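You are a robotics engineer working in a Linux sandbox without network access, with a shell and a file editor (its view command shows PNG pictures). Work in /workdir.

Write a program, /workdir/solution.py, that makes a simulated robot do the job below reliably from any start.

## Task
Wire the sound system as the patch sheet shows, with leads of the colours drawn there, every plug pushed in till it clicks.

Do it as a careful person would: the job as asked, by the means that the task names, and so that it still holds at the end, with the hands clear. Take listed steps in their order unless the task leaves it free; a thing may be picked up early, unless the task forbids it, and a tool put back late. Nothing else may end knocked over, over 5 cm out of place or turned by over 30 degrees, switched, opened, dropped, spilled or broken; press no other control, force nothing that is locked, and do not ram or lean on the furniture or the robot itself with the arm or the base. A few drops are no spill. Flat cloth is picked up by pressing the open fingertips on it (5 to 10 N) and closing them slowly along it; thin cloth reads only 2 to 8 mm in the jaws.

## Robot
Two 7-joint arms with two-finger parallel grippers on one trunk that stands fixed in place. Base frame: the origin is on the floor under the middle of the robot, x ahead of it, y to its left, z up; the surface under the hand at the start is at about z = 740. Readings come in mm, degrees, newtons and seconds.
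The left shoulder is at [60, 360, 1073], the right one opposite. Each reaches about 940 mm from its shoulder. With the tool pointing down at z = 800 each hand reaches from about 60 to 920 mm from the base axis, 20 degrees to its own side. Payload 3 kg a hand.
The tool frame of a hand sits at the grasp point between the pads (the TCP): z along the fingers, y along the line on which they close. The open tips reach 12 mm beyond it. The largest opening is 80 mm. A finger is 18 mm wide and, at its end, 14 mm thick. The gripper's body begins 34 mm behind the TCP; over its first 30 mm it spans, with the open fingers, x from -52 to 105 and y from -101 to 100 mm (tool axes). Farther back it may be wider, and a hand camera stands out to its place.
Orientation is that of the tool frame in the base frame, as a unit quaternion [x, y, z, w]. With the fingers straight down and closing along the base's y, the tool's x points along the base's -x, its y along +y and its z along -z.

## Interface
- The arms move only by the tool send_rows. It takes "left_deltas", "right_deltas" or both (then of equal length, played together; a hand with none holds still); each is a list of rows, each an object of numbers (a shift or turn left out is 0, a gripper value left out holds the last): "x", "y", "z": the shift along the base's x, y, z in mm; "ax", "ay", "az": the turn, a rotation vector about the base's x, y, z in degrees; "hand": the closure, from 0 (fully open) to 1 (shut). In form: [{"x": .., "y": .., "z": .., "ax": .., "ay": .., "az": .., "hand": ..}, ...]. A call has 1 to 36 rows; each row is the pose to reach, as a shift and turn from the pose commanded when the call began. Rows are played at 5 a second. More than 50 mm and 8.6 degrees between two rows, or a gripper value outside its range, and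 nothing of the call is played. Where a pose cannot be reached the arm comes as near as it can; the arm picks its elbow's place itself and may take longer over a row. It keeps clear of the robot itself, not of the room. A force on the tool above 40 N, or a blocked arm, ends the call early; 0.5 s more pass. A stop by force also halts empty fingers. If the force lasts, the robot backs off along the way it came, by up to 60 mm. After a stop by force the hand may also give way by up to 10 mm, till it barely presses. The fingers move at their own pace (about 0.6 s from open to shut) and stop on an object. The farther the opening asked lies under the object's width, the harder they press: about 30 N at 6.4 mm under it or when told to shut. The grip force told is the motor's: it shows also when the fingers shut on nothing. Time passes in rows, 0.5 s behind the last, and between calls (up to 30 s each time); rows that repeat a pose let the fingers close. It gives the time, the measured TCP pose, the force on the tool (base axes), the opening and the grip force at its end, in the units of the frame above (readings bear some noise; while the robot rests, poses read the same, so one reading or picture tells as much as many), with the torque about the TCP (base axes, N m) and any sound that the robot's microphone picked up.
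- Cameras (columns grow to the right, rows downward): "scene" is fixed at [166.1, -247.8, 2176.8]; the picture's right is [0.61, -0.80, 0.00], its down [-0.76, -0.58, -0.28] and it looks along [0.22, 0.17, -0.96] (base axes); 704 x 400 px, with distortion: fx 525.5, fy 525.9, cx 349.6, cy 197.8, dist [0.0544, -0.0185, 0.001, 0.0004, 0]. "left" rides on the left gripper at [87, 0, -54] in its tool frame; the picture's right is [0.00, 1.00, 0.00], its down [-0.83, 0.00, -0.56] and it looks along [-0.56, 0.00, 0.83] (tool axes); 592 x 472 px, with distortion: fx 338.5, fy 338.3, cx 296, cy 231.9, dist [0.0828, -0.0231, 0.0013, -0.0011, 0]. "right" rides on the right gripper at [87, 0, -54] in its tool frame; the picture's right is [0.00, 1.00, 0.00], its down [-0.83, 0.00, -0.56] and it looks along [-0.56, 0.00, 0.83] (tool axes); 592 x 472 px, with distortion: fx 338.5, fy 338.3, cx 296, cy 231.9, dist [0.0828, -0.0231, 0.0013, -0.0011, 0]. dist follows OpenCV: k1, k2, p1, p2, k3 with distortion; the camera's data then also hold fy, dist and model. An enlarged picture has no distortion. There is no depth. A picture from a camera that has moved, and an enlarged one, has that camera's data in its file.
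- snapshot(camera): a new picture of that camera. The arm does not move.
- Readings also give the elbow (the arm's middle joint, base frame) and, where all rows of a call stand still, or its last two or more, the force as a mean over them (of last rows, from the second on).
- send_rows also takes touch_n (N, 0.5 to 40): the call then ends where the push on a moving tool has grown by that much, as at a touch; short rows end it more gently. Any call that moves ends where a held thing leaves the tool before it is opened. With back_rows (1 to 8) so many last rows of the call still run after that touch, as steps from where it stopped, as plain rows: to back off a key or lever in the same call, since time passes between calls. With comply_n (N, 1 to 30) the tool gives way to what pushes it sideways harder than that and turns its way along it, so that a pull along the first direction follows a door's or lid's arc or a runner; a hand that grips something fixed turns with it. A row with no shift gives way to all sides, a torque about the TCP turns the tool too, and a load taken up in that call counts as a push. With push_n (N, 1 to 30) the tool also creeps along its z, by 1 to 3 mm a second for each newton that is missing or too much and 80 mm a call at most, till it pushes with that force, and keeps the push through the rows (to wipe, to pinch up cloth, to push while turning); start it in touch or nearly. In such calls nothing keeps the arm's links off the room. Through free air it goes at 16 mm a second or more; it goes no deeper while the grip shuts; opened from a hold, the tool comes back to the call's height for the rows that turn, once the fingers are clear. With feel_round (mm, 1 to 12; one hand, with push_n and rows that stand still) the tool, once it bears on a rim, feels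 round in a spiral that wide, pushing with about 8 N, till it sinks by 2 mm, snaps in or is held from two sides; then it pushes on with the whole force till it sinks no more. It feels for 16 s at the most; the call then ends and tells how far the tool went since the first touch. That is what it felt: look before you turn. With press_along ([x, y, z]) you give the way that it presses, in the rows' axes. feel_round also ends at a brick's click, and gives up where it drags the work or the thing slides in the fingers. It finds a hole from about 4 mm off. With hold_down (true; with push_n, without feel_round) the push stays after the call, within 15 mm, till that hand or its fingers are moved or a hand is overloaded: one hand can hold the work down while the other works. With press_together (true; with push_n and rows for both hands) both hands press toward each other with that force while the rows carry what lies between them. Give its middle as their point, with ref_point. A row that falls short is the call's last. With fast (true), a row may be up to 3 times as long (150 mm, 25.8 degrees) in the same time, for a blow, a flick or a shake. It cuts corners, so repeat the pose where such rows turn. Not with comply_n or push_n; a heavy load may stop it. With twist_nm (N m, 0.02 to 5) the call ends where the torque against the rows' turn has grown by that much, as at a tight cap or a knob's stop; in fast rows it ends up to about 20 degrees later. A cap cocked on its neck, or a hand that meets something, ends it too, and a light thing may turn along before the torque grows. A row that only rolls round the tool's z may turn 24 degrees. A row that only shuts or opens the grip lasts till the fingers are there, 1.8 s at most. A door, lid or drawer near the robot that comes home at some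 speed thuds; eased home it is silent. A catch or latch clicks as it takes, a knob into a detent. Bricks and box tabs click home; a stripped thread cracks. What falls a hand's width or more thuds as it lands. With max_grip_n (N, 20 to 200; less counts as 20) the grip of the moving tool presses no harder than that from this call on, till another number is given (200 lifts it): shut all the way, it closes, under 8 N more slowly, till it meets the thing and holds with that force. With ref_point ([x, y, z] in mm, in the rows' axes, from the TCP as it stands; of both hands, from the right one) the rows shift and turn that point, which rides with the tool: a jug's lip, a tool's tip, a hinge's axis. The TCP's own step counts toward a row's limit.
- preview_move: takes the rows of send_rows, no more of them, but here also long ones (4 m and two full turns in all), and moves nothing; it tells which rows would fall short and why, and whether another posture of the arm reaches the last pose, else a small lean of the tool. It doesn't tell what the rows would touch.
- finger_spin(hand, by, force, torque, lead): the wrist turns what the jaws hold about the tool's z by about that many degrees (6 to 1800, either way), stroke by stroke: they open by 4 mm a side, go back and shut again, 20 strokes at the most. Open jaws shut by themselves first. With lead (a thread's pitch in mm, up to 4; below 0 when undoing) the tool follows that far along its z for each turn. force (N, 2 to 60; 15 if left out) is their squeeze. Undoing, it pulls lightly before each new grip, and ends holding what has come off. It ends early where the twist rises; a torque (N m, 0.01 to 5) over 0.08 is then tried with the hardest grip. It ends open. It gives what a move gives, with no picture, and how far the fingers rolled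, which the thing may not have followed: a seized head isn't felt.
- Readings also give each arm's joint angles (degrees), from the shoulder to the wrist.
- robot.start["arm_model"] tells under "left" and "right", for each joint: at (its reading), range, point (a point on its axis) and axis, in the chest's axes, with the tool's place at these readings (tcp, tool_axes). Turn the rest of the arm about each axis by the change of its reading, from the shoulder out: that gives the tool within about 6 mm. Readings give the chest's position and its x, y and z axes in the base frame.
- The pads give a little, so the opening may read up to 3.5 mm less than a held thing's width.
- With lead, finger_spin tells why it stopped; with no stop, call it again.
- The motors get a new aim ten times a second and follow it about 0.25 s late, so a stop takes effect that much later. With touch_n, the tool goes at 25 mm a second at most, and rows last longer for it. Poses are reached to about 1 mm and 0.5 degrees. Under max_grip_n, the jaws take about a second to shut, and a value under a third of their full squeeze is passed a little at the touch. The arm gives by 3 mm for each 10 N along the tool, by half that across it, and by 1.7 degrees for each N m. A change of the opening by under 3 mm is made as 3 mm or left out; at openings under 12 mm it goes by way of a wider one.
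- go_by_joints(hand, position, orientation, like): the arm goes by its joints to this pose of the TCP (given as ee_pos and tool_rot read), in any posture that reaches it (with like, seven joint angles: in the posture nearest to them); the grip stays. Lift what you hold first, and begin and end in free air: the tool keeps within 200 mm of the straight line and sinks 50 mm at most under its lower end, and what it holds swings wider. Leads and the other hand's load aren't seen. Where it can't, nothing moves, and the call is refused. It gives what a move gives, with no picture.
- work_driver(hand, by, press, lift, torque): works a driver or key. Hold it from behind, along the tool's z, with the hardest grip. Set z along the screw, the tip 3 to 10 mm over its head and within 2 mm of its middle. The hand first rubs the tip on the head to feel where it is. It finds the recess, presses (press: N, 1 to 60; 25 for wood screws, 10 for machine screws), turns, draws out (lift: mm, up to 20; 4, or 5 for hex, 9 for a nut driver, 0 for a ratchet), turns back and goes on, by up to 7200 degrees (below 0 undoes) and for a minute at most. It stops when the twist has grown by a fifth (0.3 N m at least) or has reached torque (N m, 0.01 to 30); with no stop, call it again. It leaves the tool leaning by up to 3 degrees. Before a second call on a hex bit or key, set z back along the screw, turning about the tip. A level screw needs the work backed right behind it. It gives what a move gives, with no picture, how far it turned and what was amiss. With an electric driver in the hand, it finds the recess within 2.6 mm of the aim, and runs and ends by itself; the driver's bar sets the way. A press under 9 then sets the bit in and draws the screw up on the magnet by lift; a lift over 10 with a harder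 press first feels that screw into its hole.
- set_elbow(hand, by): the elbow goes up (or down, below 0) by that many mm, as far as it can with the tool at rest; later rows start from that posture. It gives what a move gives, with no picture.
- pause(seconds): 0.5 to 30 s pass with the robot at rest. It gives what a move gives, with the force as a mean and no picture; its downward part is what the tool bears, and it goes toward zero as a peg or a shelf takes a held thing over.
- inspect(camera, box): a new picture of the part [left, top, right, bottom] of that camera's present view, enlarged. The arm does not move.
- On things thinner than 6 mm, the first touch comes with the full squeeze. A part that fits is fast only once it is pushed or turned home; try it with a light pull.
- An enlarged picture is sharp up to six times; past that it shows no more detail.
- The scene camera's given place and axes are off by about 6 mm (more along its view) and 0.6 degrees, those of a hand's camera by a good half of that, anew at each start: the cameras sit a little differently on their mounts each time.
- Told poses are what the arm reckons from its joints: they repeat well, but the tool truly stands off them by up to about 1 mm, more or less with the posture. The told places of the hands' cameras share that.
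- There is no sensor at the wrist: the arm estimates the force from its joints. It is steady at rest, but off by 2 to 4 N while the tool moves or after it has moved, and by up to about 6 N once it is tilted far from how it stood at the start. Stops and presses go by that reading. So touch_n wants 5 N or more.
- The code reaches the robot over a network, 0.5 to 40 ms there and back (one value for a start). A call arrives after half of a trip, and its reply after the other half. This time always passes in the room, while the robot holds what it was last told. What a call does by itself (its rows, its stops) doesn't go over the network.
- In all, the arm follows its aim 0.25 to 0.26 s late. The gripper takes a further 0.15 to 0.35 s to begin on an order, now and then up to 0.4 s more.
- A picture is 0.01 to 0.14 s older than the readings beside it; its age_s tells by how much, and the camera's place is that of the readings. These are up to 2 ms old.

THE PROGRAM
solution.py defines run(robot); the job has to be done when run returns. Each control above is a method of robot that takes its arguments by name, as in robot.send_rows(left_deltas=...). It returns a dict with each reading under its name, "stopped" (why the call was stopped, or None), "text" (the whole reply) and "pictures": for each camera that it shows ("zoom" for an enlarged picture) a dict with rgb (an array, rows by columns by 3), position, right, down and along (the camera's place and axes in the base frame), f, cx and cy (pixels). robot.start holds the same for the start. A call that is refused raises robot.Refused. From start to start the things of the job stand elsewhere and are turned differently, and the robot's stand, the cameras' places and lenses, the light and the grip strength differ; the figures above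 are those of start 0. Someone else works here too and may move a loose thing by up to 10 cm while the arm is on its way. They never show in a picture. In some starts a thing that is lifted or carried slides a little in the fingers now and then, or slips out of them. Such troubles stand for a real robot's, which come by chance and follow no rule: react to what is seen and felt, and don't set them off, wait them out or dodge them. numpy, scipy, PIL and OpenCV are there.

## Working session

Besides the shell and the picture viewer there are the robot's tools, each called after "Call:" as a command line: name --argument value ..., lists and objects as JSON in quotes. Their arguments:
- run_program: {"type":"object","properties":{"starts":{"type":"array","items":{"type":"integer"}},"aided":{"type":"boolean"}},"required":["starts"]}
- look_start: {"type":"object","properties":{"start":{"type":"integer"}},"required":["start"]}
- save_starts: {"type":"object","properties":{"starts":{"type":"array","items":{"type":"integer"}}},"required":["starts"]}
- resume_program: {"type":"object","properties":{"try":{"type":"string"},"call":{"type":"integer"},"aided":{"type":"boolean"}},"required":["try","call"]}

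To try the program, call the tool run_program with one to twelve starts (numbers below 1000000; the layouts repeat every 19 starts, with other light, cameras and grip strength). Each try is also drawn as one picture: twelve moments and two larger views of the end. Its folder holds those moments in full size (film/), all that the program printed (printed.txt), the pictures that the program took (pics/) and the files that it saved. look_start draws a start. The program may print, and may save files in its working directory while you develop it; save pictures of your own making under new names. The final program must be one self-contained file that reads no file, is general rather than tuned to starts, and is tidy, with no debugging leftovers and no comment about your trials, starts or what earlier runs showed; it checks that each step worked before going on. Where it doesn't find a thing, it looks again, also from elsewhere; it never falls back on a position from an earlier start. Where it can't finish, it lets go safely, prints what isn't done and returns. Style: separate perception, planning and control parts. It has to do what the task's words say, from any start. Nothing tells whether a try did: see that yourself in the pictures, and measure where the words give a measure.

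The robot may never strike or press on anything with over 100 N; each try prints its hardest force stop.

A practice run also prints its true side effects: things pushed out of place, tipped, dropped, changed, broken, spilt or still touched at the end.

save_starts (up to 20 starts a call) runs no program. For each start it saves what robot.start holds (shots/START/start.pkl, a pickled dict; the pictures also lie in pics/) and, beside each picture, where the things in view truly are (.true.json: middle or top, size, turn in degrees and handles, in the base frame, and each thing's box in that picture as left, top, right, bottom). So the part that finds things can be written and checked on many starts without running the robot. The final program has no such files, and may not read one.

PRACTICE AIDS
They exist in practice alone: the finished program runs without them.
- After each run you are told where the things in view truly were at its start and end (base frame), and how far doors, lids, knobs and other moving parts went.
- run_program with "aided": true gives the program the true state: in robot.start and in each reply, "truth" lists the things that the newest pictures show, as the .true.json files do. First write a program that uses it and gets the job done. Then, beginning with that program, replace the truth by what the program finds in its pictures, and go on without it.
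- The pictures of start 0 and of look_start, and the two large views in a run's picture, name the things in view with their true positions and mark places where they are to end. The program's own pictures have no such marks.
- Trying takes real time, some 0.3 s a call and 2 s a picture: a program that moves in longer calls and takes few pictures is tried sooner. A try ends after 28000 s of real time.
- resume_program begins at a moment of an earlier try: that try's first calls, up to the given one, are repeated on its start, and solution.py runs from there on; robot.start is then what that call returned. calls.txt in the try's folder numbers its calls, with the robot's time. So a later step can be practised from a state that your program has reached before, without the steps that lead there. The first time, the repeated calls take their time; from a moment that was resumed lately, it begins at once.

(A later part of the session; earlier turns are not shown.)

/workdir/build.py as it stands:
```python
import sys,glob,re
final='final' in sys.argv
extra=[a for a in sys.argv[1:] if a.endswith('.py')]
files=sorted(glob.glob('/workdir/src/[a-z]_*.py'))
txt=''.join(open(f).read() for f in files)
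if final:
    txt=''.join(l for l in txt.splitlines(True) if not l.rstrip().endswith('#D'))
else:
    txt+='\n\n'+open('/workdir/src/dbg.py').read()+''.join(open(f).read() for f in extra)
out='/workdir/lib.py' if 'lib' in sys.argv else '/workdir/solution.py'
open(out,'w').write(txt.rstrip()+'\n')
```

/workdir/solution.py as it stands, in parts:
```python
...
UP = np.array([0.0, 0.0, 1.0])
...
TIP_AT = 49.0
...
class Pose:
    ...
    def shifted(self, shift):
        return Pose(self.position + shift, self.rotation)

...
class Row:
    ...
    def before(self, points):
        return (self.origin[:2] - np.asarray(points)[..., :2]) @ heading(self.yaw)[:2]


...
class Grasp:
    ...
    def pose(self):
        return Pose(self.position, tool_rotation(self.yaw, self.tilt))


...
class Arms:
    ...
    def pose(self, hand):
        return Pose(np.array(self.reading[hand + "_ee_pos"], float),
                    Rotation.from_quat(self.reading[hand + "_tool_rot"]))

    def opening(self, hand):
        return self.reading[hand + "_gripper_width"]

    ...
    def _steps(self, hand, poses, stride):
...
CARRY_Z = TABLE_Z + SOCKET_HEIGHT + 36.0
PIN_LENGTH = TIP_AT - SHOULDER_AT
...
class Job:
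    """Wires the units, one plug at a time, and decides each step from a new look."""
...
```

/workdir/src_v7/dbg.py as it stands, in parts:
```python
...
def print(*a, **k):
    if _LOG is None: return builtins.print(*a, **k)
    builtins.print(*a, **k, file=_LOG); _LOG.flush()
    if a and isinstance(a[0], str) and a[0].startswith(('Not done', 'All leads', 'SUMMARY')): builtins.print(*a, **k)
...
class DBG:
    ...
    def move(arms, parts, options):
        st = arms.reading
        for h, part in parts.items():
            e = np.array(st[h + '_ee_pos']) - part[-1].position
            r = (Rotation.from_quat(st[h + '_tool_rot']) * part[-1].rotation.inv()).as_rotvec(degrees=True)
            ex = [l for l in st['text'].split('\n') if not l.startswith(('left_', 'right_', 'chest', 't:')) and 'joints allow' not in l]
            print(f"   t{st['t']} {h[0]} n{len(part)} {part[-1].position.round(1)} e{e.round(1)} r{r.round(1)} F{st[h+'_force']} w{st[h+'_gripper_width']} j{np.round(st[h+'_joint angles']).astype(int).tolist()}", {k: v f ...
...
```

```bash
cd /workdir && cp -r src src_v8 && python3 build.py final && cp solution.py final_v8.py && cat src/dbg.py && cat > t_exp.py <<'E'


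_carry = Job.carry
def _faulty(self, hand, grasp, home, way):
    if not hasattr(self, "fault"):
        self.fault = np.random.default_rng(int(abs(self.arms.robot.start["left_ee_pos"][0]) * 10) + int(self.arms.robot.start["pictures"]["left"]["rgb"].sum() % 1000))
    r = self.fault.random()
    if r < 0.13:
        free = grasp.pose().shifted(grasp.gate + 4 * UP)
        if grasp.gate.any():
            self.arms.move(hand, grasp.pose().shifted(4 * UP), free, stride=5.0, touch_n=12.0)
        back = max(TIP_AT + 26 - self.row.before(free.position), 0.0)
        lifted = free.shifted((CARRY_Z - free.position[2]) * UP - back * way)
        above = home.shifted((CARRY_Z - home.position[2]) * UP - (PIN_LENGTH + 22) * way)
        steps = self.arms._steps(hand, [lifted, above], 15.0)
        k = self.fault.integers(2, len(steps))
        self.arms.move(hand, *steps[:k], touch_n=12.0)
        self.arms.move(hand, opening=24.0, rest=2)
        self.arms.move(hand, opening=0.0)
        print("FAULT drop", k, len(steps), self.arms.pose(hand).position, self.arms.opening(hand))
        return False
    if r < 0.38:
        shift = self.fault.uniform(-6, 6) * way + self.fault.uniform(-5, 2) * UP
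        pitch = self.fault.uniform(-9, 4)
        home.position = home.position + shift
        home.rotation = Rotation.from_rotvec(-pitch * np.cross(UP, way), degrees=True) * home.rotation
        print("FAULT slide", shift.round(1), round(pitch, 1))
    return _carry(self, hand, grasp, home, way)
Job.carry = _faulty
E
python3 build.py t_exp.py; python3 -c "import solution"
```

```text
import builtins, pickle, time
_LOG = open('log.txt', 'w') if __name__ != 'lib' else None
def print(*a, **k):
    if _LOG is None: return builtins.print(*a, **k)
    builtins.print(*a, **k, file=_LOG); _LOG.flush()
    if a and isinstance(a[0], str) and a[0].startswith(('Not done', 'All leads', 'SUMMARY')): builtins.print(*a, **k)
np.set_printoptions(precision=2, suppress=True, linewidth=200)


class DBG:
    n = 0
    t0 = time.time()
    @staticmethod
    def move(arms, parts, options):
        st = arms.reading
        for h, part in parts.items():
            e = np.array(st[h + '_ee_pos']) - part[-1].position
            r = (Rotation.from_quat(st[h + '_tool_rot']) * part[-1].rotation.inv()).as_rotvec(degrees=True)
            ex = [l for l in st['text'].split('\n') if not l.startswith(('left_', 'right_', 'chest', 't:')) and 'joints allow' not in l]
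            print(f"   t{st['t']} {h[0]} n{len(part)} {part[-1].position.round(1)} e{e.round(1)} r{r.round(1)} F{st[h+'_force']} w{st[h+'_gripper_width']} j{np.round(st[h+'_joint angles']).astype(int).tolist()}", {k: v for k, v in options.items() if k != 'press_along'} or '', [x[:130] for x in ex] or '')
    @staticmethod
    def save(name, obj):
        DBG.n += 1
        pickle.dump(obj, open(f'd{DBG.n:03d}_{name}.pkl', 'wb'))
        return DBG.n
    @staticmethod
    def state(job, view):
        return dict(picture=view.picture, mount=job.arms.mount[job.working], mounts=job.arms.mount, hand=job.working, plugged=dict(job.plugged), hues=job.sheet.hues,
                    units=[(u.middle, u.yaw, u.count, u.pitch) for u in job.units], row=(job.row.origin, job.row.yaw, job.row.depth), tops=job.tops, t=job.arms.reading['t'],
                    truth=getattr(job.arms, 'truth', None), last_seen={c: [(p.position, p.yaw) for p in l] for c, l in job.last_seen.items()})
    @staticmethod
    def scan(job, view, colour, begun, ends, leads, certainty):
        ix = lambda p: ends.index(p) if p in ends else -1
        n = DBG.save('scan', dict(DBG.state(job, view), colour=colour, begun=begun, ends=[(p.position, p.yaw, p.score) for p in ends],
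                              leads=[([ix(p) for p in l.plugs], l.path, l.cost) for l in leads]))
        print('SCAN', n, colour, begun, [(*p.position[:2].round().astype(int).tolist(), round(p.yaw), round(p.score, 2)) for p in ends],
              '->', [([ix(p) for p in l.plugs], round(float(l.cost), 1), round(path_length(l.path))) for l in leads], round(certainty, 1))
    @staticmethod
    def close(job, views, lead):
        p = lead.plugs[0]
        n = DBG.save('close', dict(DBG.state(job, views[-1]), pictures=[v.picture for v in views], colour=p.colour, plug=(p.position, p.yaw, p.score), path=lead.path, eye=(lead.view.picture, lead.view.position)))
        T = [t for t in (job.arms.truth or []) if t['name'] == 'jack plug']
        print('CLOSE', n, [(t['centre'], t.get('yaw'), t.get('tilt')) for t in T if np.linalg.norm(t['centre'] - p.point(12)) < 25])
    @staticmethod
    def held(job, hand, grasp, label):
        view = job.arms.look(hand)
        pose = job.arms.pose(hand)
        n = DBG.save('held', dict(DBG.state(job, view), label=label, grasp=(grasp.position, grasp.yaw, grasp.tilt, grasp.opening, grasp.along), pose=(pose.position, pose.rotation.as_quat())))
        T = [t for t in (job.arms.truth or []) if t['name'] == 'jack plug']
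        if T:
            u = job.units[label[0]]
            want = pose.position + (12 - grasp.along) * heading(u.yaw) - (grasp.position[2] - TABLE_Z - 8) * UP
            t = min(T, key=lambda t: np.linalg.norm(t['centre'] - want))
            print('HELD', n, (t['centre'] - want).round(1), {k: v for k, v in t.items() if k not in ('centre', 'name', 'box')})
    @staticmethod
    def end(job):
        for left in (120, -200):
            view = job.look_from(viewing_pose(job.row.point(left, 100), job.row.yaw, -20, 380))
            DBG.save('end', DBG.state(job, view))
    @staticmethod
    def finish():
        L = open('log.txt').read()
        print('SUMMARY', {k: L.count(k) for k in ('STEP', 'SCAN', 'FETCH', 'MISSED', 'PUSH', 'snap', 'RESEAT', 'SNAG', 'TRACK', 'pop', 'thud')}, 'real', round(time.time() - DBG.t0))
```

```bash
cd /workdir && sed -i 's/from_rotvec(-pitch/from_rotvec(pitch/; s/uniform(-5, 2)/uniform(-2, 5)/' t_exp.py && python3 build.py t_exp.py; python3 -c "import solution"
```

```text
(no output)
```

Call:
run_program --starts '[19,21,22,23,25,26,28,29,31,32,34,36]' --aided true

```text
start 19: the program ran to its end; ended at 1377 s after 613 calls; force stops 0; side effects: none; picture: runs/040_start19/film.png
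truly, at the start (base frame, mm): jack lead middle [399.0, 239.0, 745.0]; jack plug middle [544.0, 281.0, 748.0], turned -86.0 degrees; jack plug middle [530.0, 214.0, 748.0], turned -82.0 degrees; jack lead middle [378.0, 160.0, 745.0]; jack plug middle [510.0, 167.0, 748.0], turned -104.0 degrees; jack plug middle [517.0, 103.0, 748.0], turned -102.0 degrees; jack lead middle [444.0, -85.0, 743.0]; jack plug middle [554.0, 11.0, 748.0], turned -61.0 degrees; jack plug middle [580.0, -52.0, 748.0], turned -64.0 degrees; jack lead middle [419.0, -157.0, 746.0]; jack plug middle [553.0, -116.0, 748.0], turned -88.0 degrees; jack plug middle [562.0, -182.0, 748.0], turned -87.0 degrees; jack lead middle [350.0, -220.0, 745.0]; jack plug middle [492.0, -235.0, 748.0], turned -106.0 degrees; jack plug middle [469.0, -298.0, 748.0], turned -111.0 degrees; jack lead middle [428.0, -460.0, 743.0]
truly, at the end (base frame, mm): jack lead middle [499.0, 188.0, 764.0]; jack plug middle [634.0, 250.0, 786.0], turned -90.0 degrees; jack plug middle [634.0, 128.0, 786.0], turned -90.0 degrees; jack lead middle [499.0, 143.0, 766.0]; jack plug middle [634.0, 205.0, 787.0], turned -90.0 degrees; jack plug middle [634.0, 83.0, 786.0], turned -90.0 degrees; jack lead middle [522.0, -84.0, 763.0]; jack plug middle [634.0, -7.0, 786.0], turned -90.0 degrees; jack plug middle [634.0, -219.0, 786.0], turned -90.0 degrees; jack lead middle [534.0, -82.0, 766.0]; jack plug middle [634.0, 37.0, 786.0], turned -89.0 degrees; jack plug middle [634.0, -174.0, 786.0], turned -91.0 degrees; jack lead middle [535.0, -216.0, 768.0]; jack plug middle [634.0, -53.0, 786.0], turned -89.0 degrees; jack plug middle [633.0, -390.0, 786.0], turned -91.0 degrees; jack lead middle [534.0, -267.0, 776.0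]
All leads are wired.
SUMMARY {'STEP': 20, 'SCAN': 24, 'FETCH': 2, 'MISSED': 1, 'PUSH': 18, 'snap': 12, 'RESEAT': 0, 'SNAG': 0, 'TRACK': 0, 'pop': 0, 'thud': 0} real 2495

start 21: the program ran to its end; ended at 4628 s after 2046 calls; force stops 0; side effects: none; picture: runs/040_start21/film.png
truly, at the start (base frame, mm): jack lead middle [429.0, 434.0, 745.0]; jack plug middle [572.0, 467.0, 748.0], turned -89.0 degrees; jack plug middle [562.0, 404.0, 748.0], turned -87.0 degrees; jack lead middle [472.0, 352.0, 745.0]; jack plug middle [611.0, 357.0, 748.0], turned -104.0 degrees; jack plug middle [603.0, 288.0, 748.0], turned -101.0 degrees; jack lead middle [467.0, 226.0, 743.0]; jack plug middle [608.0, 204.0, 748.0], turned -113.0 degrees; jack plug middle [581.0, 141.0, 748.0], turned -113.0 degrees; jack lead middle [471.0, 58.0, 743.0]; jack plug middle [610.0, 28.0, 748.0], turned -116.0 degrees; jack plug middle [580.0, -33.0, 748.0], turned -116.0 degrees; jack lead middle [422.0, -118.0, 743.0]; jack plug middle [560.0, -82.0, 748.0], turned -89.0 degrees; jack plug middle [561.0, -150.0, 748.0], turned -89.0 degrees; jack lead middle [438.0, -303.0, 743.0]
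truly, at the end (base frame, mm): jack lead middle [546.0, 334.0, 768.0]; jack plug middle [684.0, 400.0, 786.0], turned -90.0 degrees; jack plug middle [677.0, 268.0, 786.0], turned -89.0 degrees; jack lead middle [555.0, 272.0, 766.0]; jack plug middle [678.0, 222.0, 786.0], turned -88.0 degrees; jack lead middle [554.0, 39.0, 764.0]; jack plug middle [680.0, 133.0, 786.0], turned -89.0 degrees; jack plug middle [683.0, -70.0, 786.0], turned -91.0 degrees; jack lead middle [556.0, 61.0, 762.0]; jack plug middle [679.0, 177.0, 786.0], turned -88.0 degrees; jack plug middle [684.0, -25.0, 786.0], turned -90.0 degrees; jack lead middle [581.0, -51.0, 767.0]; jack plug middle [682.0, 87.0, 786.0], turned -88.0 degrees; jack plug middle [661.0, -242.0, 754.0], turned -114.0 degrees; jack lead middle [578.0, -127.0, 772.0]; jack plug middle [682.0, 42.0, 786.0], turned -88.0 degrees
Not done: socket 2 of unit 4 has no plug
SUMMARY {'STEP': 62, 'SCAN': 102, 'FETCH': 16, 'MISSED': 1, 'PUSH': 40, 'snap': 13, 'RESEAT': 3, 'SNAG': 20, 'TRACK': 11, 'pop': 2, 'thud': 0} real 10390

start 22: the program ran to its end; ended at 878 s after 422 calls; force stops 0; side effects: none; picture: runs/040_start22/film.png
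truly, at the start (base frame, mm): jack lead middle [383.0, 365.0, 743.0]; jack plug middle [522.0, 392.0, 748.0], turned -93.0 degrees; jack plug middle [519.0, 324.0, 748.0], turned -93.0 degrees; jack lead middle [351.0, 130.0, 744.0]; jack plug middle [455.0, 226.0, 748.0], turned -61.0 degrees; jack plug middle [489.0, 167.0, 748.0], turned -61.0 degrees; jack lead middle [336.0, 86.0, 744.0]; jack plug middle [476.0, 117.0, 748.0], turned -87.0 degrees; jack plug middle [472.0, 49.0, 748.0], turned -92.0 degrees; jack lead middle [303.0, -105.0, 743.0]; jack plug middle [422.0, -27.0, 748.0], turned -70.0 degrees; jack plug middle [445.0, -91.0, 748.0], turned -70.0 degrees; jack lead middle [385.0, -191.0, 743.0]; jack plug middle [524.0, -161.0, 748.0], turned -92.0 degrees; jack plug middle [522.0, -229.0, 748.0], turned -92.0 degrees; jack lead middle [373.0, -309.0, 743.0]
truly, at the end (base frame, mm): jack lead middle [449.0, 240.0, 765.0]; jack plug middle [584.0, 300.0, 786.0], turned -90.0 degrees; jack plug middle [584.0, 178.0, 786.0], turned -90.0 degrees; jack lead middle [449.0, 194.0, 764.0]; jack plug middle [584.0, 255.0, 786.0], turned -90.0 degrees; jack plug middle [584.0, 133.0, 786.0], turned -90.0 degrees; jack lead middle [458.0, -56.0, 763.0]; jack plug middle [584.0, 43.0, 786.0], turned -90.0 degrees; jack plug middle [584.0, -169.0, 786.0], turned -90.0 degrees; jack lead middle [457.0, -18.0, 763.0]; jack plug middle [584.0, 88.0, 786.0], turned -90.0 degrees; jack plug middle [584.0, -124.0, 786.0], turned -90.0 degrees; jack lead middle [476.0, -168.0, 769.0]; jack plug middle [584.0, -2.0, 786.0], turned -90.0 degrees; jack plug middle [565.0, -340.0, 786.0], turned -92.0 degrees; jack lead middle [475.0, -211.0, 771.0]
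All leads are wired.
SUMMARY {'STEP': 15, 'SCAN': 24, 'FETCH': 2, 'MISSED': 0, 'PUSH': 13, 'snap': 12, 'RESEAT': 0, 'SNAG': 0, 'TRACK': 0, 'pop': 0, 'thud': 0} real 1410

start 23: the program ran to its end; ended at 1329 s after 600 calls; force stops 0; side effects: none; picture: runs/040_start23/film.png
truly, at the start (base frame, mm): jack lead middle [389.0, 439.0, 743.0]; jack plug middle [531.0, 428.0, 748.0], turned -108.0 degrees; jack plug middle [510.0, 363.0, 748.0], turned -108.0 degrees; jack lead middle [358.0, 330.0, 743.0]; jack plug middle [491.0, 279.0, 748.0], turned -125.0 degrees; jack plug middle [452.0, 223.0, 748.0], turned -125.0 degrees; jack lead middle [337.0, 137.0, 745.0]; jack plug middle [477.0, 134.0, 748.0], turned -104.0 degrees; jack plug middle [465.0, 70.0, 748.0], turned -107.0 degrees; jack lead middle [396.0, 46.0, 743.0]; jack plug middle [529.0, -2.0, 748.0], turned -124.0 degrees; jack plug middle [494.0, -59.0, 748.0], turned -125.0 degrees; jack lead middle [339.0, -203.0, 745.0]; jack plug middle [452.0, -132.0, 748.0], turned -76.0 degrees; jack plug middle [492.0, -206.0, 748.0], turned -82.0 degrees; jack lead middle [315.0, -233.0, 744.0]
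truly, at the end (base frame, mm): jack lead middle [449.0, 287.0, 766.0]; jack plug middle [584.0, 350.0, 787.0], turned -90.0 degrees; jack plug middle [584.0, 227.0, 786.0], turned -90.0 degrees; jack lead middle [449.0, 245.0, 764.0]; jack plug middle [584.0, 305.0, 786.0], turned -90.0 degrees; jack plug middle [584.0, 182.0, 786.0], turned -90.0 degrees; jack lead middle [457.0, 29.0, 763.0]; jack plug middle [584.0, 137.0, 786.0], turned -90.0 degrees; jack plug middle [584.0, -75.0, 786.0], turned -90.0 degrees; jack lead middle [457.0, -9.0, 762.0]; jack plug middle [584.0, 92.0, 786.0], turned -90.0 degrees; jack plug middle [584.0, -120.0, 786.0], turned -90.0 degrees; jack lead middle [486.0, -126.0, 773.0]; jack plug middle [584.0, 47.0, 786.0], turned -89.0 degrees; jack plug middle [583.0, -290.0, 786.0], turned -90.0 degrees; jack lead middle [486.0, -161.0, 775.0]
All leads are wired.
SUMMARY {'STEP': 21, 'SCAN': 29, 'FETCH': 1, 'MISSED': 0, 'PUSH': 20, 'snap': 12, 'RESEAT': 0, 'SNAG': 0, 'TRACK': 0, 'pop': 0, 'thud': 1} real 2202

start 25: the program ran to its end; ended at 4531 s after 2017 calls; force stops 5, the hardest at 40 N; side effects: none; picture: runs/040_start25/film.png
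truly, at the start (base frame, mm): jack lead middle [284.0, 192.0, 743.0]; jack plug middle [424.0, 217.0, 748.0], turned -94.0 degrees; jack plug middle [420.0, 149.0, 748.0], turned -94.0 degrees; jack lead middle [393.0, 94.0, 743.0]; jack plug middle [530.0, 135.0, 748.0], turned -84.0 degrees; jack plug middle [533.0, 74.0, 748.0], turned -85.0 degrees; jack lead middle [365.0, 30.0, 745.0]; jack plug middle [511.0, 7.0, 748.0], turned -105.0 degrees; jack plug middle [477.0, -44.0, 748.0], turned -108.0 degrees; jack lead middle [329.0, -99.0, 743.0]; jack plug middle [472.0, -102.0, 748.0], turned -105.0 degrees; jack plug middle [454.0, -167.0, 748.0], turned -105.0 degrees; jack lead middle [332.0, -258.0, 743.0]; jack plug middle [474.0, -243.0, 748.0], turned -98.0 degrees; jack plug middle [464.0, -310.0, 748.0], turned -98.0 degrees; jack plug middle [505.0, -369.0, 748.0], turned -100.0 degrees
truly, at the end (base frame, mm): jack lead middle [462.0, 148.0, 770.0]; jack plug middle [584.0, 82.0, 786.0], turned -91.0 degrees; jack plug middle [584.0, 211.0, 786.0], turned -90.0 degrees; jack lead middle [450.0, 193.0, 763.0]; jack plug middle [584.0, 256.0, 786.0], turned -90.0 degrees; jack plug middle [584.0, 127.0, 786.0], turned -90.0 degrees; jack lead middle [526.0, -58.0, 774.0]; jack plug middle [582.0, -8.0, 786.0], turned -90.0 degrees; jack plug middle [582.0, -217.0, 786.0], turned -92.0 degrees; jack lead middle [546.0, -46.0, 777.0]; jack plug middle [583.0, -172.0, 787.0], turned 88.0 degrees; jack plug middle [584.0, 37.0, 786.0], turned -90.0 degrees; jack lead middle [490.0, -224.0, 770.0]; jack plug middle [584.0, -53.0, 786.0], turned -89.0 degrees; jack plug middle [584.0, -390.0, 786.0], turned -90.0 degrees; jack lead middle [485.0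, -273.0, 774.0]
All leads are wired.
SUMMARY {'STEP': 73, 'SCAN': 99, 'FETCH': 22, 'MISSED': 7, 'PUSH': 38, 'snap': 14, 'RESEAT': 3, 'SNAG': 1, 'TRACK': 2, 'pop': 2, 'thud': 0} real 9745

start 26: the program ran to its end; ended at 787 s after 372 calls; force stops 0; side effects: none; picture: runs/040_start26/film.png
truly, at the start (base frame, mm): jack lead middle [327.0, 319.0, 743.0]; jack plug middle [469.0, 306.0, 748.0], turned -109.0 degrees; jack plug middle [447.0, 242.0, 748.0], turned -109.0 degrees; jack lead middle [348.0, 88.0, 745.0]; jack plug middle [467.0, 170.0, 748.0], turned -66.0 degrees; jack plug middle [484.0, 113.0, 748.0], turned -66.0 degrees; jack lead middle [375.0, 18.0, 745.0]; jack plug middle [514.0, 52.0, 748.0], turned -86.0 degrees; jack plug middle [513.0, -4.0, 748.0], turned -88.0 degrees; jack lead middle [377.0, -118.0, 743.0]; jack plug middle [517.0, -91.0, 748.0], turned -93.0 degrees; jack plug middle [514.0, -159.0, 748.0], turned -93.0 degrees; jack lead middle [304.0, -318.0, 743.0]; jack plug middle [418.0, -232.0, 748.0], turned -67.0 degrees; jack plug middle [445.0, -294.0, 748.0], turned -67.0 degrees; jack lead middle [339.0, -418.0, 743.0]
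truly, at the end (base frame, mm): jack lead middle [445.0, 188.0, 765.0]; jack plug middle [584.0, 250.0, 786.0], turned -90.0 degrees; jack plug middle [576.0, 122.0, 786.0], turned -88.0 degrees; jack lead middle [446.0, 143.0, 764.0]; jack plug middle [584.0, 205.0, 786.0], turned -90.0 degrees; jack plug middle [577.0, 77.0, 786.0], turned -88.0 degrees; jack lead middle [454.0, -112.0, 764.0]; jack plug middle [580.0, -13.0, 786.0], turned -89.0 degrees; jack plug middle [584.0, -219.0, 786.0], turned -90.0 degrees; jack lead middle [456.0, -86.0, 763.0]; jack plug middle [579.0, 32.0, 786.0], turned -88.0 degrees; jack plug middle [584.0, -174.0, 786.0], turned -90.0 degrees; jack lead middle [505.0, -226.0, 784.0]; jack plug middle [584.0, -390.0, 786.0], turned -91.0 degrees; jack plug middle [582.0, -58.0, 787.0], turned -87.0 degrees; jack lead middle [482.0, -270.0, 772.0]
All leads are wired.
SUMMARY {'STEP': 13, 'SCAN': 13, 'FETCH': 0, 'MISSED': 0, 'PUSH': 13, 'snap': 12, 'RESEAT': 0, 'SNAG': 0, 'TRACK': 1, 'pop': 0, 'thud': 0} real 1282

start 28: the program ran to its end; ended at 3268 s after 1526 calls; force stops 0; side effects: none; picture: runs/040_start28/film.png
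truly, at the start (base frame, mm): jack lead middle [483.0, 349.0, 743.0]; jack plug middle [621.0, 384.0, 748.0], turned -89.0 degrees; jack plug middle [622.0, 316.0, 748.0], turned -89.0 degrees; jack lead middle [478.0, 151.0, 743.0]; jack plug middle [604.0, 216.0, 748.0], turned -77.0 degrees; jack plug middle [621.0, 149.0, 748.0], turned -78.0 degrees; jack lead middle [458.0, 95.0, 746.0]; jack plug middle [605.0, 90.0, 748.0], turned -99.0 degrees; jack plug middle [578.0, 31.0, 748.0], turned -103.0 degrees; jack lead middle [462.0, -29.0, 743.0]; jack plug middle [604.0, -37.0, 748.0], turned -107.0 degrees; jack plug middle [584.0, -102.0, 748.0], turned -107.0 degrees; jack lead middle [455.0, -268.0, 745.0]; jack plug middle [593.0, -212.0, 748.0], turned -79.0 degrees; jack plug middle [589.0, -278.0, 748.0], turned -79.0 degrees; jack lead middle [441.0, -348.0, 745.0]
truly, at the end (base frame, mm): jack lead middle [546.0, 239.0, 764.0]; jack plug middle [684.0, 307.0, 786.0], turned -90.0 degrees; jack plug middle [676.0, 168.0, 786.0], turned -88.0 degrees; jack lead middle [547.0, 194.0, 764.0]; jack plug middle [684.0, 262.0, 786.0], turned -90.0 degrees; jack plug middle [677.0, 123.0, 786.0], turned -88.0 degrees; jack lead middle [553.0, -31.0, 765.0]; jack plug middle [679.0, 78.0, 786.0], turned -88.0 degrees; jack plug middle [684.0, -124.0, 786.0], turned -90.0 degrees; jack lead middle [553.0, -71.0, 763.0]; jack plug middle [680.0, 33.0, 786.0], turned -88.0 degrees; jack plug middle [684.0, -169.0, 786.0], turned -91.0 degrees; jack lead middle [578.0, -178.0, 770.0]; jack plug middle [682.0, -12.0, 786.0], turned -88.0 degrees; jack plug middle [683.0, -339.0, 786.0], turned -91.0 degrees; jack lead middle [569.0, -294.0, 753.0]
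Not done: socket 6 of unit 2 has no plug; socket 3 of unit 4 has no plug
SUMMARY {'STEP': 59, 'SCAN': 86, 'FETCH': 27, 'MISSED': 0, 'PUSH': 26, 'snap': 13, 'RESEAT': 3, 'SNAG': 0, 'TRACK': 3, 'pop': 3, 'thud': 0} real 6317

start 29: the program ran to its end; ended at 1041 s after 516 calls; force stops 0; side effects: none; picture: runs/040_start29/film.png
truly, at the start (base frame, mm): jack lead middle [292.0, 435.0, 743.0]; jack plug middle [424.0, 490.0, 748.0], turned -81.0 degrees; jack plug middle [434.0, 423.0, 748.0], turned -81.0 degrees; jack lead middle [344.0, 298.0, 743.0]; jack plug middle [478.0, 350.0, 748.0], turned -82.0 degrees; jack plug middle [484.0, 287.0, 748.0], turned -81.0 degrees; jack lead middle [364.0, 210.0, 743.0]; jack plug middle [502.0, 240.0, 748.0], turned -91.0 degrees; jack plug middle [503.0, 176.0, 748.0], turned -92.0 degrees; jack lead middle [355.0, 104.0, 743.0]; jack plug middle [495.0, 76.0, 748.0], turned -115.0 degrees; jack plug middle [466.0, 14.0, 748.0], turned -115.0 degrees; jack lead middle [359.0, -69.0, 745.0]; jack plug middle [506.0, -49.0, 748.0], turned -95.0 degrees; jack plug middle [488.0, -114.0, 748.0], turned -94.0 degrees; jack lead middle [320.0, -147.0, 745.0]
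truly, at the end (base frame, mm): jack lead middle [450.0, 363.0, 766.0]; jack plug middle [584.0, 283.0, 786.0], turned -90.0 degrees; jack plug middle [584.0, 327.0, 786.0], turned -90.0 degrees; jack lead middle [456.0, 86.0, 763.0]; jack plug middle [584.0, 192.0, 786.0], turned -90.0 degrees; jack plug middle [583.0, -19.0, 786.0], turned -91.0 degrees; jack lead middle [456.0, 130.0, 764.0]; jack plug middle [584.0, 237.0, 786.0], turned -90.0 degrees; jack plug middle [584.0, 25.0, 786.0], turned -90.0 degrees; jack lead middle [489.0, -28.0, 768.0]; jack plug middle [584.0, 147.0, 786.0], turned -89.0 degrees; jack plug middle [583.0, -191.0, 786.0], turned -90.0 degrees; jack lead middle [487.0, -59.0, 772.0]; jack plug middle [584.0, 102.0, 786.0], turned -90.0 degrees; jack plug middle [584.0, -236.0, 786.0], turned -90.0 degrees
All leads are wired.
SUMMARY {'STEP': 20, 'SCAN': 27, 'FETCH': 4, 'MISSED': 1, 'PUSH': 14, 'snap': 12, 'RESEAT': 0, 'SNAG': 0, 'TRACK': 1, 'pop': 0, 'thud': 1} real 1783

start 31: the program ran to its end; ended at 911 s after 429 calls; force stops 0; side effects: none; picture: runs/040_start31/film.png
truly, at the start (base frame, mm): jack lead middle [383.0, 409.0, 743.0]; jack plug middle [525.0, 407.0, 748.0], turned -105.0 degrees; jack plug middle [508.0, 341.0, 748.0], turned -105.0 degrees; jack lead middle [337.0, 174.0, 743.0]; jack plug middle [478.0, 195.0, 748.0], turned -95.0 degrees; jack plug middle [472.0, 128.0, 748.0], turned -95.0 degrees; jack lead middle [348.0, 40.0, 743.0]; jack plug middle [487.0, 68.0, 748.0], turned -93.0 degrees; jack plug middle [484.0, 0.0, 748.0], turned -93.0 degrees; jack lead middle [346.0, -139.0, 743.0]; jack plug middle [474.0, -77.0, 748.0], turned -78.0 degrees; jack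 plug middle [488.0, -144.0, 748.0], turned -78.0 degrees; jack lead middle [363.0, -307.0, 743.0]; jack plug middle [466.0, -208.0, 748.0], turned -59.0 degrees; jack plug middle [500.0, -268.0, 748.0], turned -60.0 degrees; jack lead middle [308.0, -384.0, 745.0]
truly, at the end (base frame, mm): jack lead middle [450.0, 232.0, 765.0]; jack plug middle [584.0, 300.0, 786.0], turned -90.0 degrees; jack plug middle [584.0, 183.0, 786.0], turned -90.0 degrees; jack lead middle [449.0, 197.0, 764.0]; jack plug middle [584.0, 255.0, 786.0], turned -90.0 degrees; jack plug middle [584.0, 137.0, 786.0], turned -90.0 degrees; jack lead middle [459.0, -48.0, 764.0]; jack plug middle [584.0, 47.0, 786.0], turned -90.0 degrees; jack plug middle [584.0, -169.0, 786.0], turned -90.0 degrees; jack lead middle [458.0, -26.0, 765.0]; jack plug middle [584.0, 92.0, 786.0], turned -90.0 degrees; jack plug middle [584.0, -124.0, 786.0], turned -90.0 degrees; jack lead middle [486.0, -168.0, 774.0]; jack plug middle [584.0, 2.0, 786.0], turned -90.0 degrees; jack plug middle [584.0, -340.0, 786.0], turned -90.0 degrees; jack lead middle [491.0, -215.0, 780.0]
All leads are wired.
SUMMARY {'STEP': 15, 'SCAN': 19, 'FETCH': 2, 'MISSED': 0, 'PUSH': 13, 'snap': 12, 'RESEAT': 0, 'SNAG': 0, 'TRACK': 2, 'pop': 0, 'thud': 0} real 1489

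start 32: the program ran to its end; ended at 4254 s after 1888 calls; force stops 15, the hardest at 40 N; side effects: none; picture: runs/040_start32/film.png
truly, at the start (base frame, mm): jack lead middle [477.0, 344.0, 743.0]; jack plug middle [617.0, 371.0, 748.0], turned -93.0 degrees; jack plug middle [613.0, 303.0, 748.0], turned -93.0 degrees; jack lead middle [440.0, 168.0, 743.0]; jack plug middle [571.0, 224.0, 748.0], turned -81.0 degrees; jack plug middle [582.0, 157.0, 748.0], turned -81.0 degrees; jack lead middle [444.0, -29.0, 745.0]; jack plug middle [548.0, 69.0, 748.0], turned -60.0 degrees; jack plug middle [582.0, 8.0, 748.0], turned -62.0 degrees; jack lead middle [427.0, -23.0, 746.0]; jack plug middle [571.0, -69.0, 748.0], turned -119.0 degrees; jack plug middle [520.0, -120.0, 748.0], turned -121.0 degrees; jack lead middle [455.0, -232.0, 743.0]; jack plug middle [586.0, -179.0, 748.0], turned -82.0 degrees; jack plug middle [598.0, -246.0, 748.0], turned -82.0 degrees; jack lead middle [359.0, -248.0, 744.0]
truly, at the end (base frame, mm): jack lead middle [548.0, 234.0, 764.0]; jack plug middle [682.0, 297.0, 786.0], turned -89.0 degrees; jack plug middle [684.0, 178.0, 786.0], turned -90.0 degrees; jack lead middle [514.0, 242.0, 753.0]; jack plug middle [683.0, 252.0, 786.0], turned -89.0 degrees; jack plug middle [558.0, 99.0, 753.0], turned -141.0 degrees; jack lead middle [557.0, -62.0, 762.0]; jack plug middle [684.0, 42.0, 786.0], turned -90.0 degrees; jack plug middle [684.0, -169.0, 786.0], turned -91.0 degrees; jack lead middle [556.0, -19.0, 764.0]; jack plug middle [684.0, 87.0, 786.0], turned -90.0 degrees; jack plug middle [684.0, -125.0, 786.0], turned -90.0 degrees; jack lead middle [585.0, -220.0, 772.0]; jack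 plug middle [684.0, -48.0, 786.0], turned -89.0 degrees; jack plug middle [677.0, -393.0, 786.0], turned -87.0 degrees; jack lead middle [584.0, -175.0, 773.0]
Not done: socket 2 of unit 2 has no plug
SUMMARY {'STEP': 65, 'SCAN': 62, 'FETCH': 13, 'MISSED': 11, 'PUSH': 40, 'snap': 13, 'RESEAT': 6, 'SNAG': 0, 'TRACK': 4, 'pop': 2, 'thud': 1} real 8996

start 34: the program ran to its end; ended at 907 s after 418 calls; force stops 0; side effects: none; picture: runs/040_start34/film.png
truly, at the start (base frame, mm): jack lead middle [433.0, 254.0, 745.0]; jack plug middle [565.0, 307.0, 748.0], turned -80.0 degrees; jack plug middle [574.0, 239.0, 748.0], turned -81.0 degrees; jack lead middle [393.0, 187.0, 745.0]; jack plug middle [534.0, 184.0, 748.0], turned -106.0 degrees; jack plug middle [519.0, 115.0, 748.0], turned -106.0 degrees; jack lead middle [399.0, 43.0, 743.0]; jack plug middle [541.0, 37.0, 748.0], turned -106.0 degrees; jack plug middle [522.0, -28.0, 748.0], turned -106.0 degrees; jack lead middle [418.0, -119.0, 743.0]; jack plug middle [560.0, -123.0, 748.0], turned -105.0 degrees; jack plug middle [542.0, -188.0, 748.0], turned -105.0 degrees; jack lead middle [393.0, -238.0, 746.0]; jack plug middle [523.0, -226.0, 750.0], turned 103.0 degrees; jack plug middle [517.0, -297.0, 748.0], turned 60.0 degrees; jack lead middle [390.0, -364.0, 743.0]
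truly, at the end (base frame, mm): jack lead middle [499.0, 182.0, 766.0]; jack plug middle [634.0, 250.0, 786.0], turned -90.0 degrees; jack plug middle [634.0, 128.0, 786.0], turned -90.0 degrees; jack lead middle [508.0, 121.0, 765.0]; jack plug middle [634.0, 205.0, 786.0], turned -89.0 degrees; jack plug middle [634.0, 83.0, 786.0], turned -90.0 degrees; jack lead middle [506.0, -67.0, 766.0]; jack plug middle [634.0, 38.0, 786.0], turned -90.0 degrees; jack plug middle [634.0, -174.0, 787.0], turned -90.0 degrees; jack lead middle [507.0, -114.0, 763.0]; jack plug middle [634.0, -7.0, 786.0], turned -90.0 degrees; jack plug middle [634.0, -219.0, 786.0], turned -90.0 degrees; jack lead middle [533.0, -227.0, 777.0]; jack plug middle [620.0, -400.0, 786.0], turned 93.0 degrees; jack plug middle [634.0, -53.0, 786.0], turned 91.0 degrees; jack lead middle [533.0, -271.0, 776.0]
All leads are wired.
SUMMARY {'STEP': 15, 'SCAN': 15, 'FETCH': 2, 'MISSED': 0, 'PUSH': 13, 'snap': 12, 'RESEAT': 0, 'SNAG': 0, 'TRACK': 0, 'pop': 0, 'thud': 0} real 1560

start 36: the program ran to its end; ended at 2589 s after 1142 calls; force stops 1, the hardest at 40 N; side effects: none; picture: runs/040_start36/film.png
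truly, at the start (base frame, mm): jack lead middle [489.0, 390.0, 746.0]; jack plug middle [589.0, 488.0, 748.0], turned -62.0 degrees; jack plug middle [632.0, 426.0, 748.0], turned -62.0 degrees; jack lead middle [430.0, 376.0, 744.0]; jack plug middle [564.0, 329.0, 748.0], turned -125.0 degrees; jack plug middle [527.0, 272.0, 748.0], turned -119.0 degrees; jack lead middle [492.0, 158.0, 743.0]; jack plug middle [625.0, 209.0, 748.0], turned -83.0 degrees; jack plug middle [633.0, 142.0, 748.0], turned -83.0 degrees; jack lead middle [418.0, 37.0, 743.0]; jack plug middle [552.0, 88.0, 748.0], turned -83.0 degrees; jack plug middle [560.0, 21.0, 748.0], turned -83.0 degrees; jack lead middle [480.0, -111.0, 745.0]; jack plug middle [616.0, -46.0, 748.0], turned -76.0 degrees; jack plug middle [613.0, -113.0, 748.0], turned -74.0 degrees; jack lead middle [460.0, -202.0, 745.0]
truly, at the end (base frame, mm): jack lead middle [546.0, 395.0, 768.0]; jack plug middle [677.0, 456.0, 786.0], turned -96.0 degrees; jack plug middle [684.0, 327.0, 786.0], turned -90.0 degrees; jack lead middle [548.0, 370.0, 765.0]; jack plug middle [672.0, 411.0, 786.0], turned -95.0 degrees; jack plug middle [684.0, 283.0, 786.0], turned -90.0 degrees; jack lead middle [560.0, 113.0, 775.0]; jack plug middle [684.0, 237.0, 786.0], turned -90.0 degrees; jack plug middle [684.0, 25.0, 786.0], turned -90.0 degrees; jack lead middle [569.0, 98.0, 777.0]; jack plug middle [684.0, -20.0, 786.0], turned -90.0 degrees; jack plug middle [684.0, 192.0, 787.0], turned -90.0 degrees; jack lead middle [586.0, -22.0, 764.0]; jack plug middle [684.0, 147.0, 786.0], turned -89.0 degrees; jack plug middle [683.0, -190.0, 786.0], turned -91.0 degrees; jack lead middle [585.0, -67.0, 768.0]
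All leads are wired.
SUMMARY {'STEP': 37, 'SCAN': 61, 'FETCH': 11, 'MISSED': 2, 'PUSH': 24, 'snap': 13, 'RESEAT': 1, 'SNAG': 2, 'TRACK': 2, 'pop': 1, 'thud': 0} real 4459
```

```bash
cd /workdir; cp final_v8.py solution.py; for r in 19 23 21; do echo == $r; grep -h "^FAULT\|^PUSH\|^HELD\|^RESEAT\|^MISSED\|^FETCH\|^SNAG" runs/040_start$r/log.txt | sed 's/^FETCH None/FN/; s/^FETCH.*/F/; s/^SNAG.*/S/; s/^HELD [0-9]* \(\[[^]]*\]\).*/H\1/; s/^PUSH/P/; s/True/T/g; s/False/f/g; s/  */ /g' | awk '{printf "%s; ", $0; if ($1=="P") print ""}' | sed 's/ \[[^]]*\]; $//' | cut -c1-150; done
```

```text
== 19
FAULT slide [-1.8 -0. -0.3] -0.4; H[-0.8 -0.4 0.4]; P (1, 0) T T [5.5 1.7 0.3]
FAULT drop 6 8 [548. 270.9 821.7] 0.0; P (0, 1) f f [-70.4 21.6 29.5]
H[ 0.6 -0.3 0.3]; P (0, 1) T T [2.1 1. 0.7]
H[-1.9 -0.8 -0.2]; P (1, 1) T T [ 2.8 0.1 -0.1]
FAULT slide [1.2 0. 2.9] 0.5; H[-0.1 -0.6 -0.4]; P (0, 2) T T [ 0.2 0.5 -2.7]
H[-0.6 -0.9 -0.1]; P (1, 3) T T [1.9 0.2 0.9]
FAULT slide [-3. -0. 5.] -4.7; H[ 0.5 -0.3 1.2]; P (2, 1) f f [-34.9 -0.6 0.2]
F; H[-1.3 -0.5 0.2]; P (2, 1) T T [1. 0.8 0.6]
H[-1.4 -0.6 0.1]; P (2, 0) T T [2.1 1.3 0. ]
FAULT slide [-3.6 -0. 1.5] -6.5; H[-1. -0.1 1.4]; P (1, 2) f f [-33.5 -1.9 0.6]
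FAULT slide [ 5. -0.1 -1.9] -3.8; H[-1. -0.1 0.3]; P (1, 2) T T [-4.4 -0.5 3. ]
FAULT drop 14 17 [548.7 -92.5 821.1] 14.4; P (1, 4) f f [-64.3 -40.1 28.2]
H[-1.2 -0.3 0.4]; P (1, 4) T T [ 2.2 0.3 -1. ]
H[ 0.4 0.4 -0.2]; P (3, 1) T T [-0.3 0.6 0.2]
FAULT slide [-4.6 0. 3. ] -4.7; H[39.1 44.2 -1.8]; P (1, 5) T f [13.4 4.8 4. ]
MISSED 0.0 [0.2 0.4 0.1]; H[35.2 44.8 0.1]; P (3, 2) T T [ 1. -0.7 0. ]
F; H[35. 44.9 -0.2]; P (1, 5) f f [-33.5 -0.6 0.4]
H[35.3 44.2 -0.4]; P (1, 5) T T [-0.3 -0. -0.5]
== 23
FAULT slide [-1.3 -0. 1.3] -6.5; H[-0.7 -0.7 1.7]; P (0, 2) f f [-34.3 -0.1 0.6]
FAULT drop 8 10 [499.5 297. 822. ] 0.0; P (0, 2) f f [-71.3 -7.5 29.8]
H[-2.9 -0.4 0.4]; P (0, 2) T T [1.8 0.5 0.4]
FAULT drop 7 11 [483. 189.6 822.6] 0.0; P (1, 1) f f [-87.6 6.3 29.6]
H[-2.3 -0.7 0.3]; P (1, 1) T T [ 1.7 -0.3 -0.2]
H[-2.5 -0.3 -0.1]; P (1, 0) T T [-0.4 -1.1 0.5]
FAULT slide [ 1.5 0. -1.8] 0.4; H[-3.4 0.3 -0.2]; P (0, 1) T T [0.9 1.1 2.1]
FAULT drop 9 11 [514.4 65.4 821.9] 0.0; P (1, 3) f f [-51. -28.6 28.1]
FAULT drop 6 7 [517.9 85.2 821.3] 0.0; P (1, 3) f f [-53.3 -8.2 27.4]
H[-3.5 -1. -0.1]; P (1, 3) T T [ 3.3 -0.4 -1.1]
FAULT slide [1. 0. 4.1] -5.2; H[-1.6 -0.5 1.1]; P (2, 1) f f [-34.9 0.6 0.6]
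H[-2.2 -0.9 -0.2]; P (2, 1) T T [ 1. -0.2 0. ]
H[-4.1 -0.3 -0.1]; P (2, 0) T T [ 0.9 -0.4 -0.3]
FAULT slide [4.7 0. 1.9] -5.9; H[-0.3 -0. 1.3]; P (1, 2) f f [-35.1 -0.5 0.9]
H[-1.1 -0.6 0. ]; P (1, 2) T T [ 0.3 -0.2 -0. ]
H[-3.8 -0.3 0.1]; P (1, 4) T T [ 2.1 0.1 -0.4]
F; FAULT slide [4.8 0.1 4.3] -2.2; H[ 0.5 -0.4 1.9]; P (3, 1) f f [-35. -0.5 0.1]
H[0. 0.3 0. ]; P (3, 1) T T [-1.7 -0.2 0.8]
H[ 2.2 -0.8 -0.3]; P (1, 5) T T [-2.9 0.2 -1.1]
FAULT slide [-3.4 -0.1 3.2] 1.0; H[ 1.5 -0. -0.5]; P (3, 2) T T [ 0.7 -0.1 -2.7]
== 21
FAULT drop 2 7 [600.2 358.6 781.1] 0.0; P (0, 2) f f [-68.8 4.4 -11.3]
H[-2.3 -0.8 0. ]; P (0, 2) T T [4. 0.4 0.5]
H[-2.6 -1. 1. ]; P (1, 1) T T [ 4.2 1.3 -0.4]
FAULT drop 9 13 [593.9 334.1 822.5] 0.0; P (1, 0) f f [-78.3 55.2 29.3]
H[-0.6 -0.9 -0.1]; P (1, 0) T T [1.4 0. 0.2]
FAULT drop 5 11 [558.3 455.5 821. ] 0.0; P (0, 1) f f [-111.3 55.9 28.6]
H[ 0.8 -0.4 0.2]; P (0, 1) T T [0.5 0.6 0.1]
H[-3.8 -0.6 0.3]; P (2, 0) T T [5.1 0.8 0.2]
H[-3.3 -0.4 -0.5]; P (1, 2) T T [ 2.6 -0.4 0.1]
H[-3.2 -0.2 0.1]; P (2, 1) T T [ 4.2 -0.4 0. ]
H[-1.4 -0.7 -0.4]; P (1, 3) T T [ 2.6 -0.1 0.3]
FAULT slide [ 2.1 -0. 0.5] -8.4; H[-1.8 -0.5 2.6]; P (1, 4) T f [ 7.5 6.6 -3.7]
H[-83.1 132.8 -37.7]; P (3, 2) T T [ 4.4 -0.1 0.1]
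H[ 9.8 64.9 -32.7]; P (1, 5) T T [2. 0.3 0.2]
F; H[ 0.6 -0.2 4.5]; P (1, 4) f f [-34.9 0.2 2.3]
F; H[-0.8 -0.2 5.5]; P (1, 4) f f [-33.7 1.6 1.2]
H[-0.6 -0.4 5.2]; P (1, 4) f f [-33.6 0.8 1.3]
FAULT slide [-4.1 -0. 0.4] -3.7; H[-0.3 -0.6 5.5]; P (1, 4) T f [13.1 -0.8 -7.5]
H[ 5.7 0.2 14.4]; P (3, 1) T f [ 9.2 0.1 -5.7]
FAULT drop 6 7 [614.9 83.5 821.9] 0.0; P (1, 4) f f [-55.2 -14.7 28.5]
H[-0.6 0.4 2.2]; P (3, 1) T f [ 7.6 3.2 -4. ]
F; FAULT slide [-3.8 0. 2.3] -1.6; H[0.1 0. 5.5]; P (1, 4) f f [-34.7 0.9 2. ]
MISSED 35.0 [-0.5 -0.2 13.6]; H[-1.6 0.7 3.5]; P (3, 1) T f [ 7.3 3.7 -4.3]
H[ 0.5 -0.2 0.1]; P (1, 4) T T [-0.8 -0.2 0.2]
H[0.9 0.8 3.6]; P (3, 1) T f [ 6.9 2.2 -5.7]
F; S; S; H[-1.6 0. 5.2]; P (3, 1) T f [ 9. 4.5 -1. ]
F; S; S; F; S; S; FAULT slide [ 1.4 -0.1 3.8] 2.5; H[0.6 0.8 4.3]; P (3, 1) T f [ 6.2 -8.5 0.7]
RESEAT (1, 4) 0.34945712801176015 T f [-0.4 0.8 -0.6]; H[-1. -0.7 5. ]; P (1, 4) f f [-34.4 -0.9 1. ]
H[0.6 1.1 3. ]; P (3, 1) T f [10.8 -4. -7.3]
F; H[3. 0.7 4.8]; P (3, 1) T f [ 5.2 0.7 -5.1]
H[0.1 0.1 1.4]; P (1, 4) T T [ 7.1 -1.3 -0.8]
F; S; H[0.3 1.1 3.1]; P (3, 1) T f [ 9.1 -1.8 -6.7]
F; S; H[-0.5 0.4 7.2]; P (3, 1) T f [15.3 0.8 -5.7]
F; S; S; F; S; H[-1.1 -0. 3.7]; P (3, 1) T f [10. -8.6 -4.3]
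F; S; H[-0.7 0.6 7.2]; P (3, 1) T f [13.9 2. -3.9]
RESEAT (1, 4) -0.6223728806762381 T f [ 0.6 0.1 -0.4]; F; S; H[-0.7 0.7 3.3]; P (3, 1) T f [10.7 -6.1 3. ]
F; S; S; S; H[0.3 0. 0.8]; P (1, 4) T T [ 0.6 0.7 -0. ]
H[-0.7 0.2 4. ]; P (3, 1) T f [ 8.9 -4. -7.2]
F; S; S; S; RESEAT (1, 5) -6.504401208316939 f f [12.7 2. -1.2]; H[-0.2 0.4 5. ]; P (3, 1) T f [11.8 6.9 0.8]
F; S; FAULT slide [-1.7 0.1 0.8] -0.6; H[-0.8 1.2 4.8]; P (3, 1) T f [13.9 -0.5 5.1]
```

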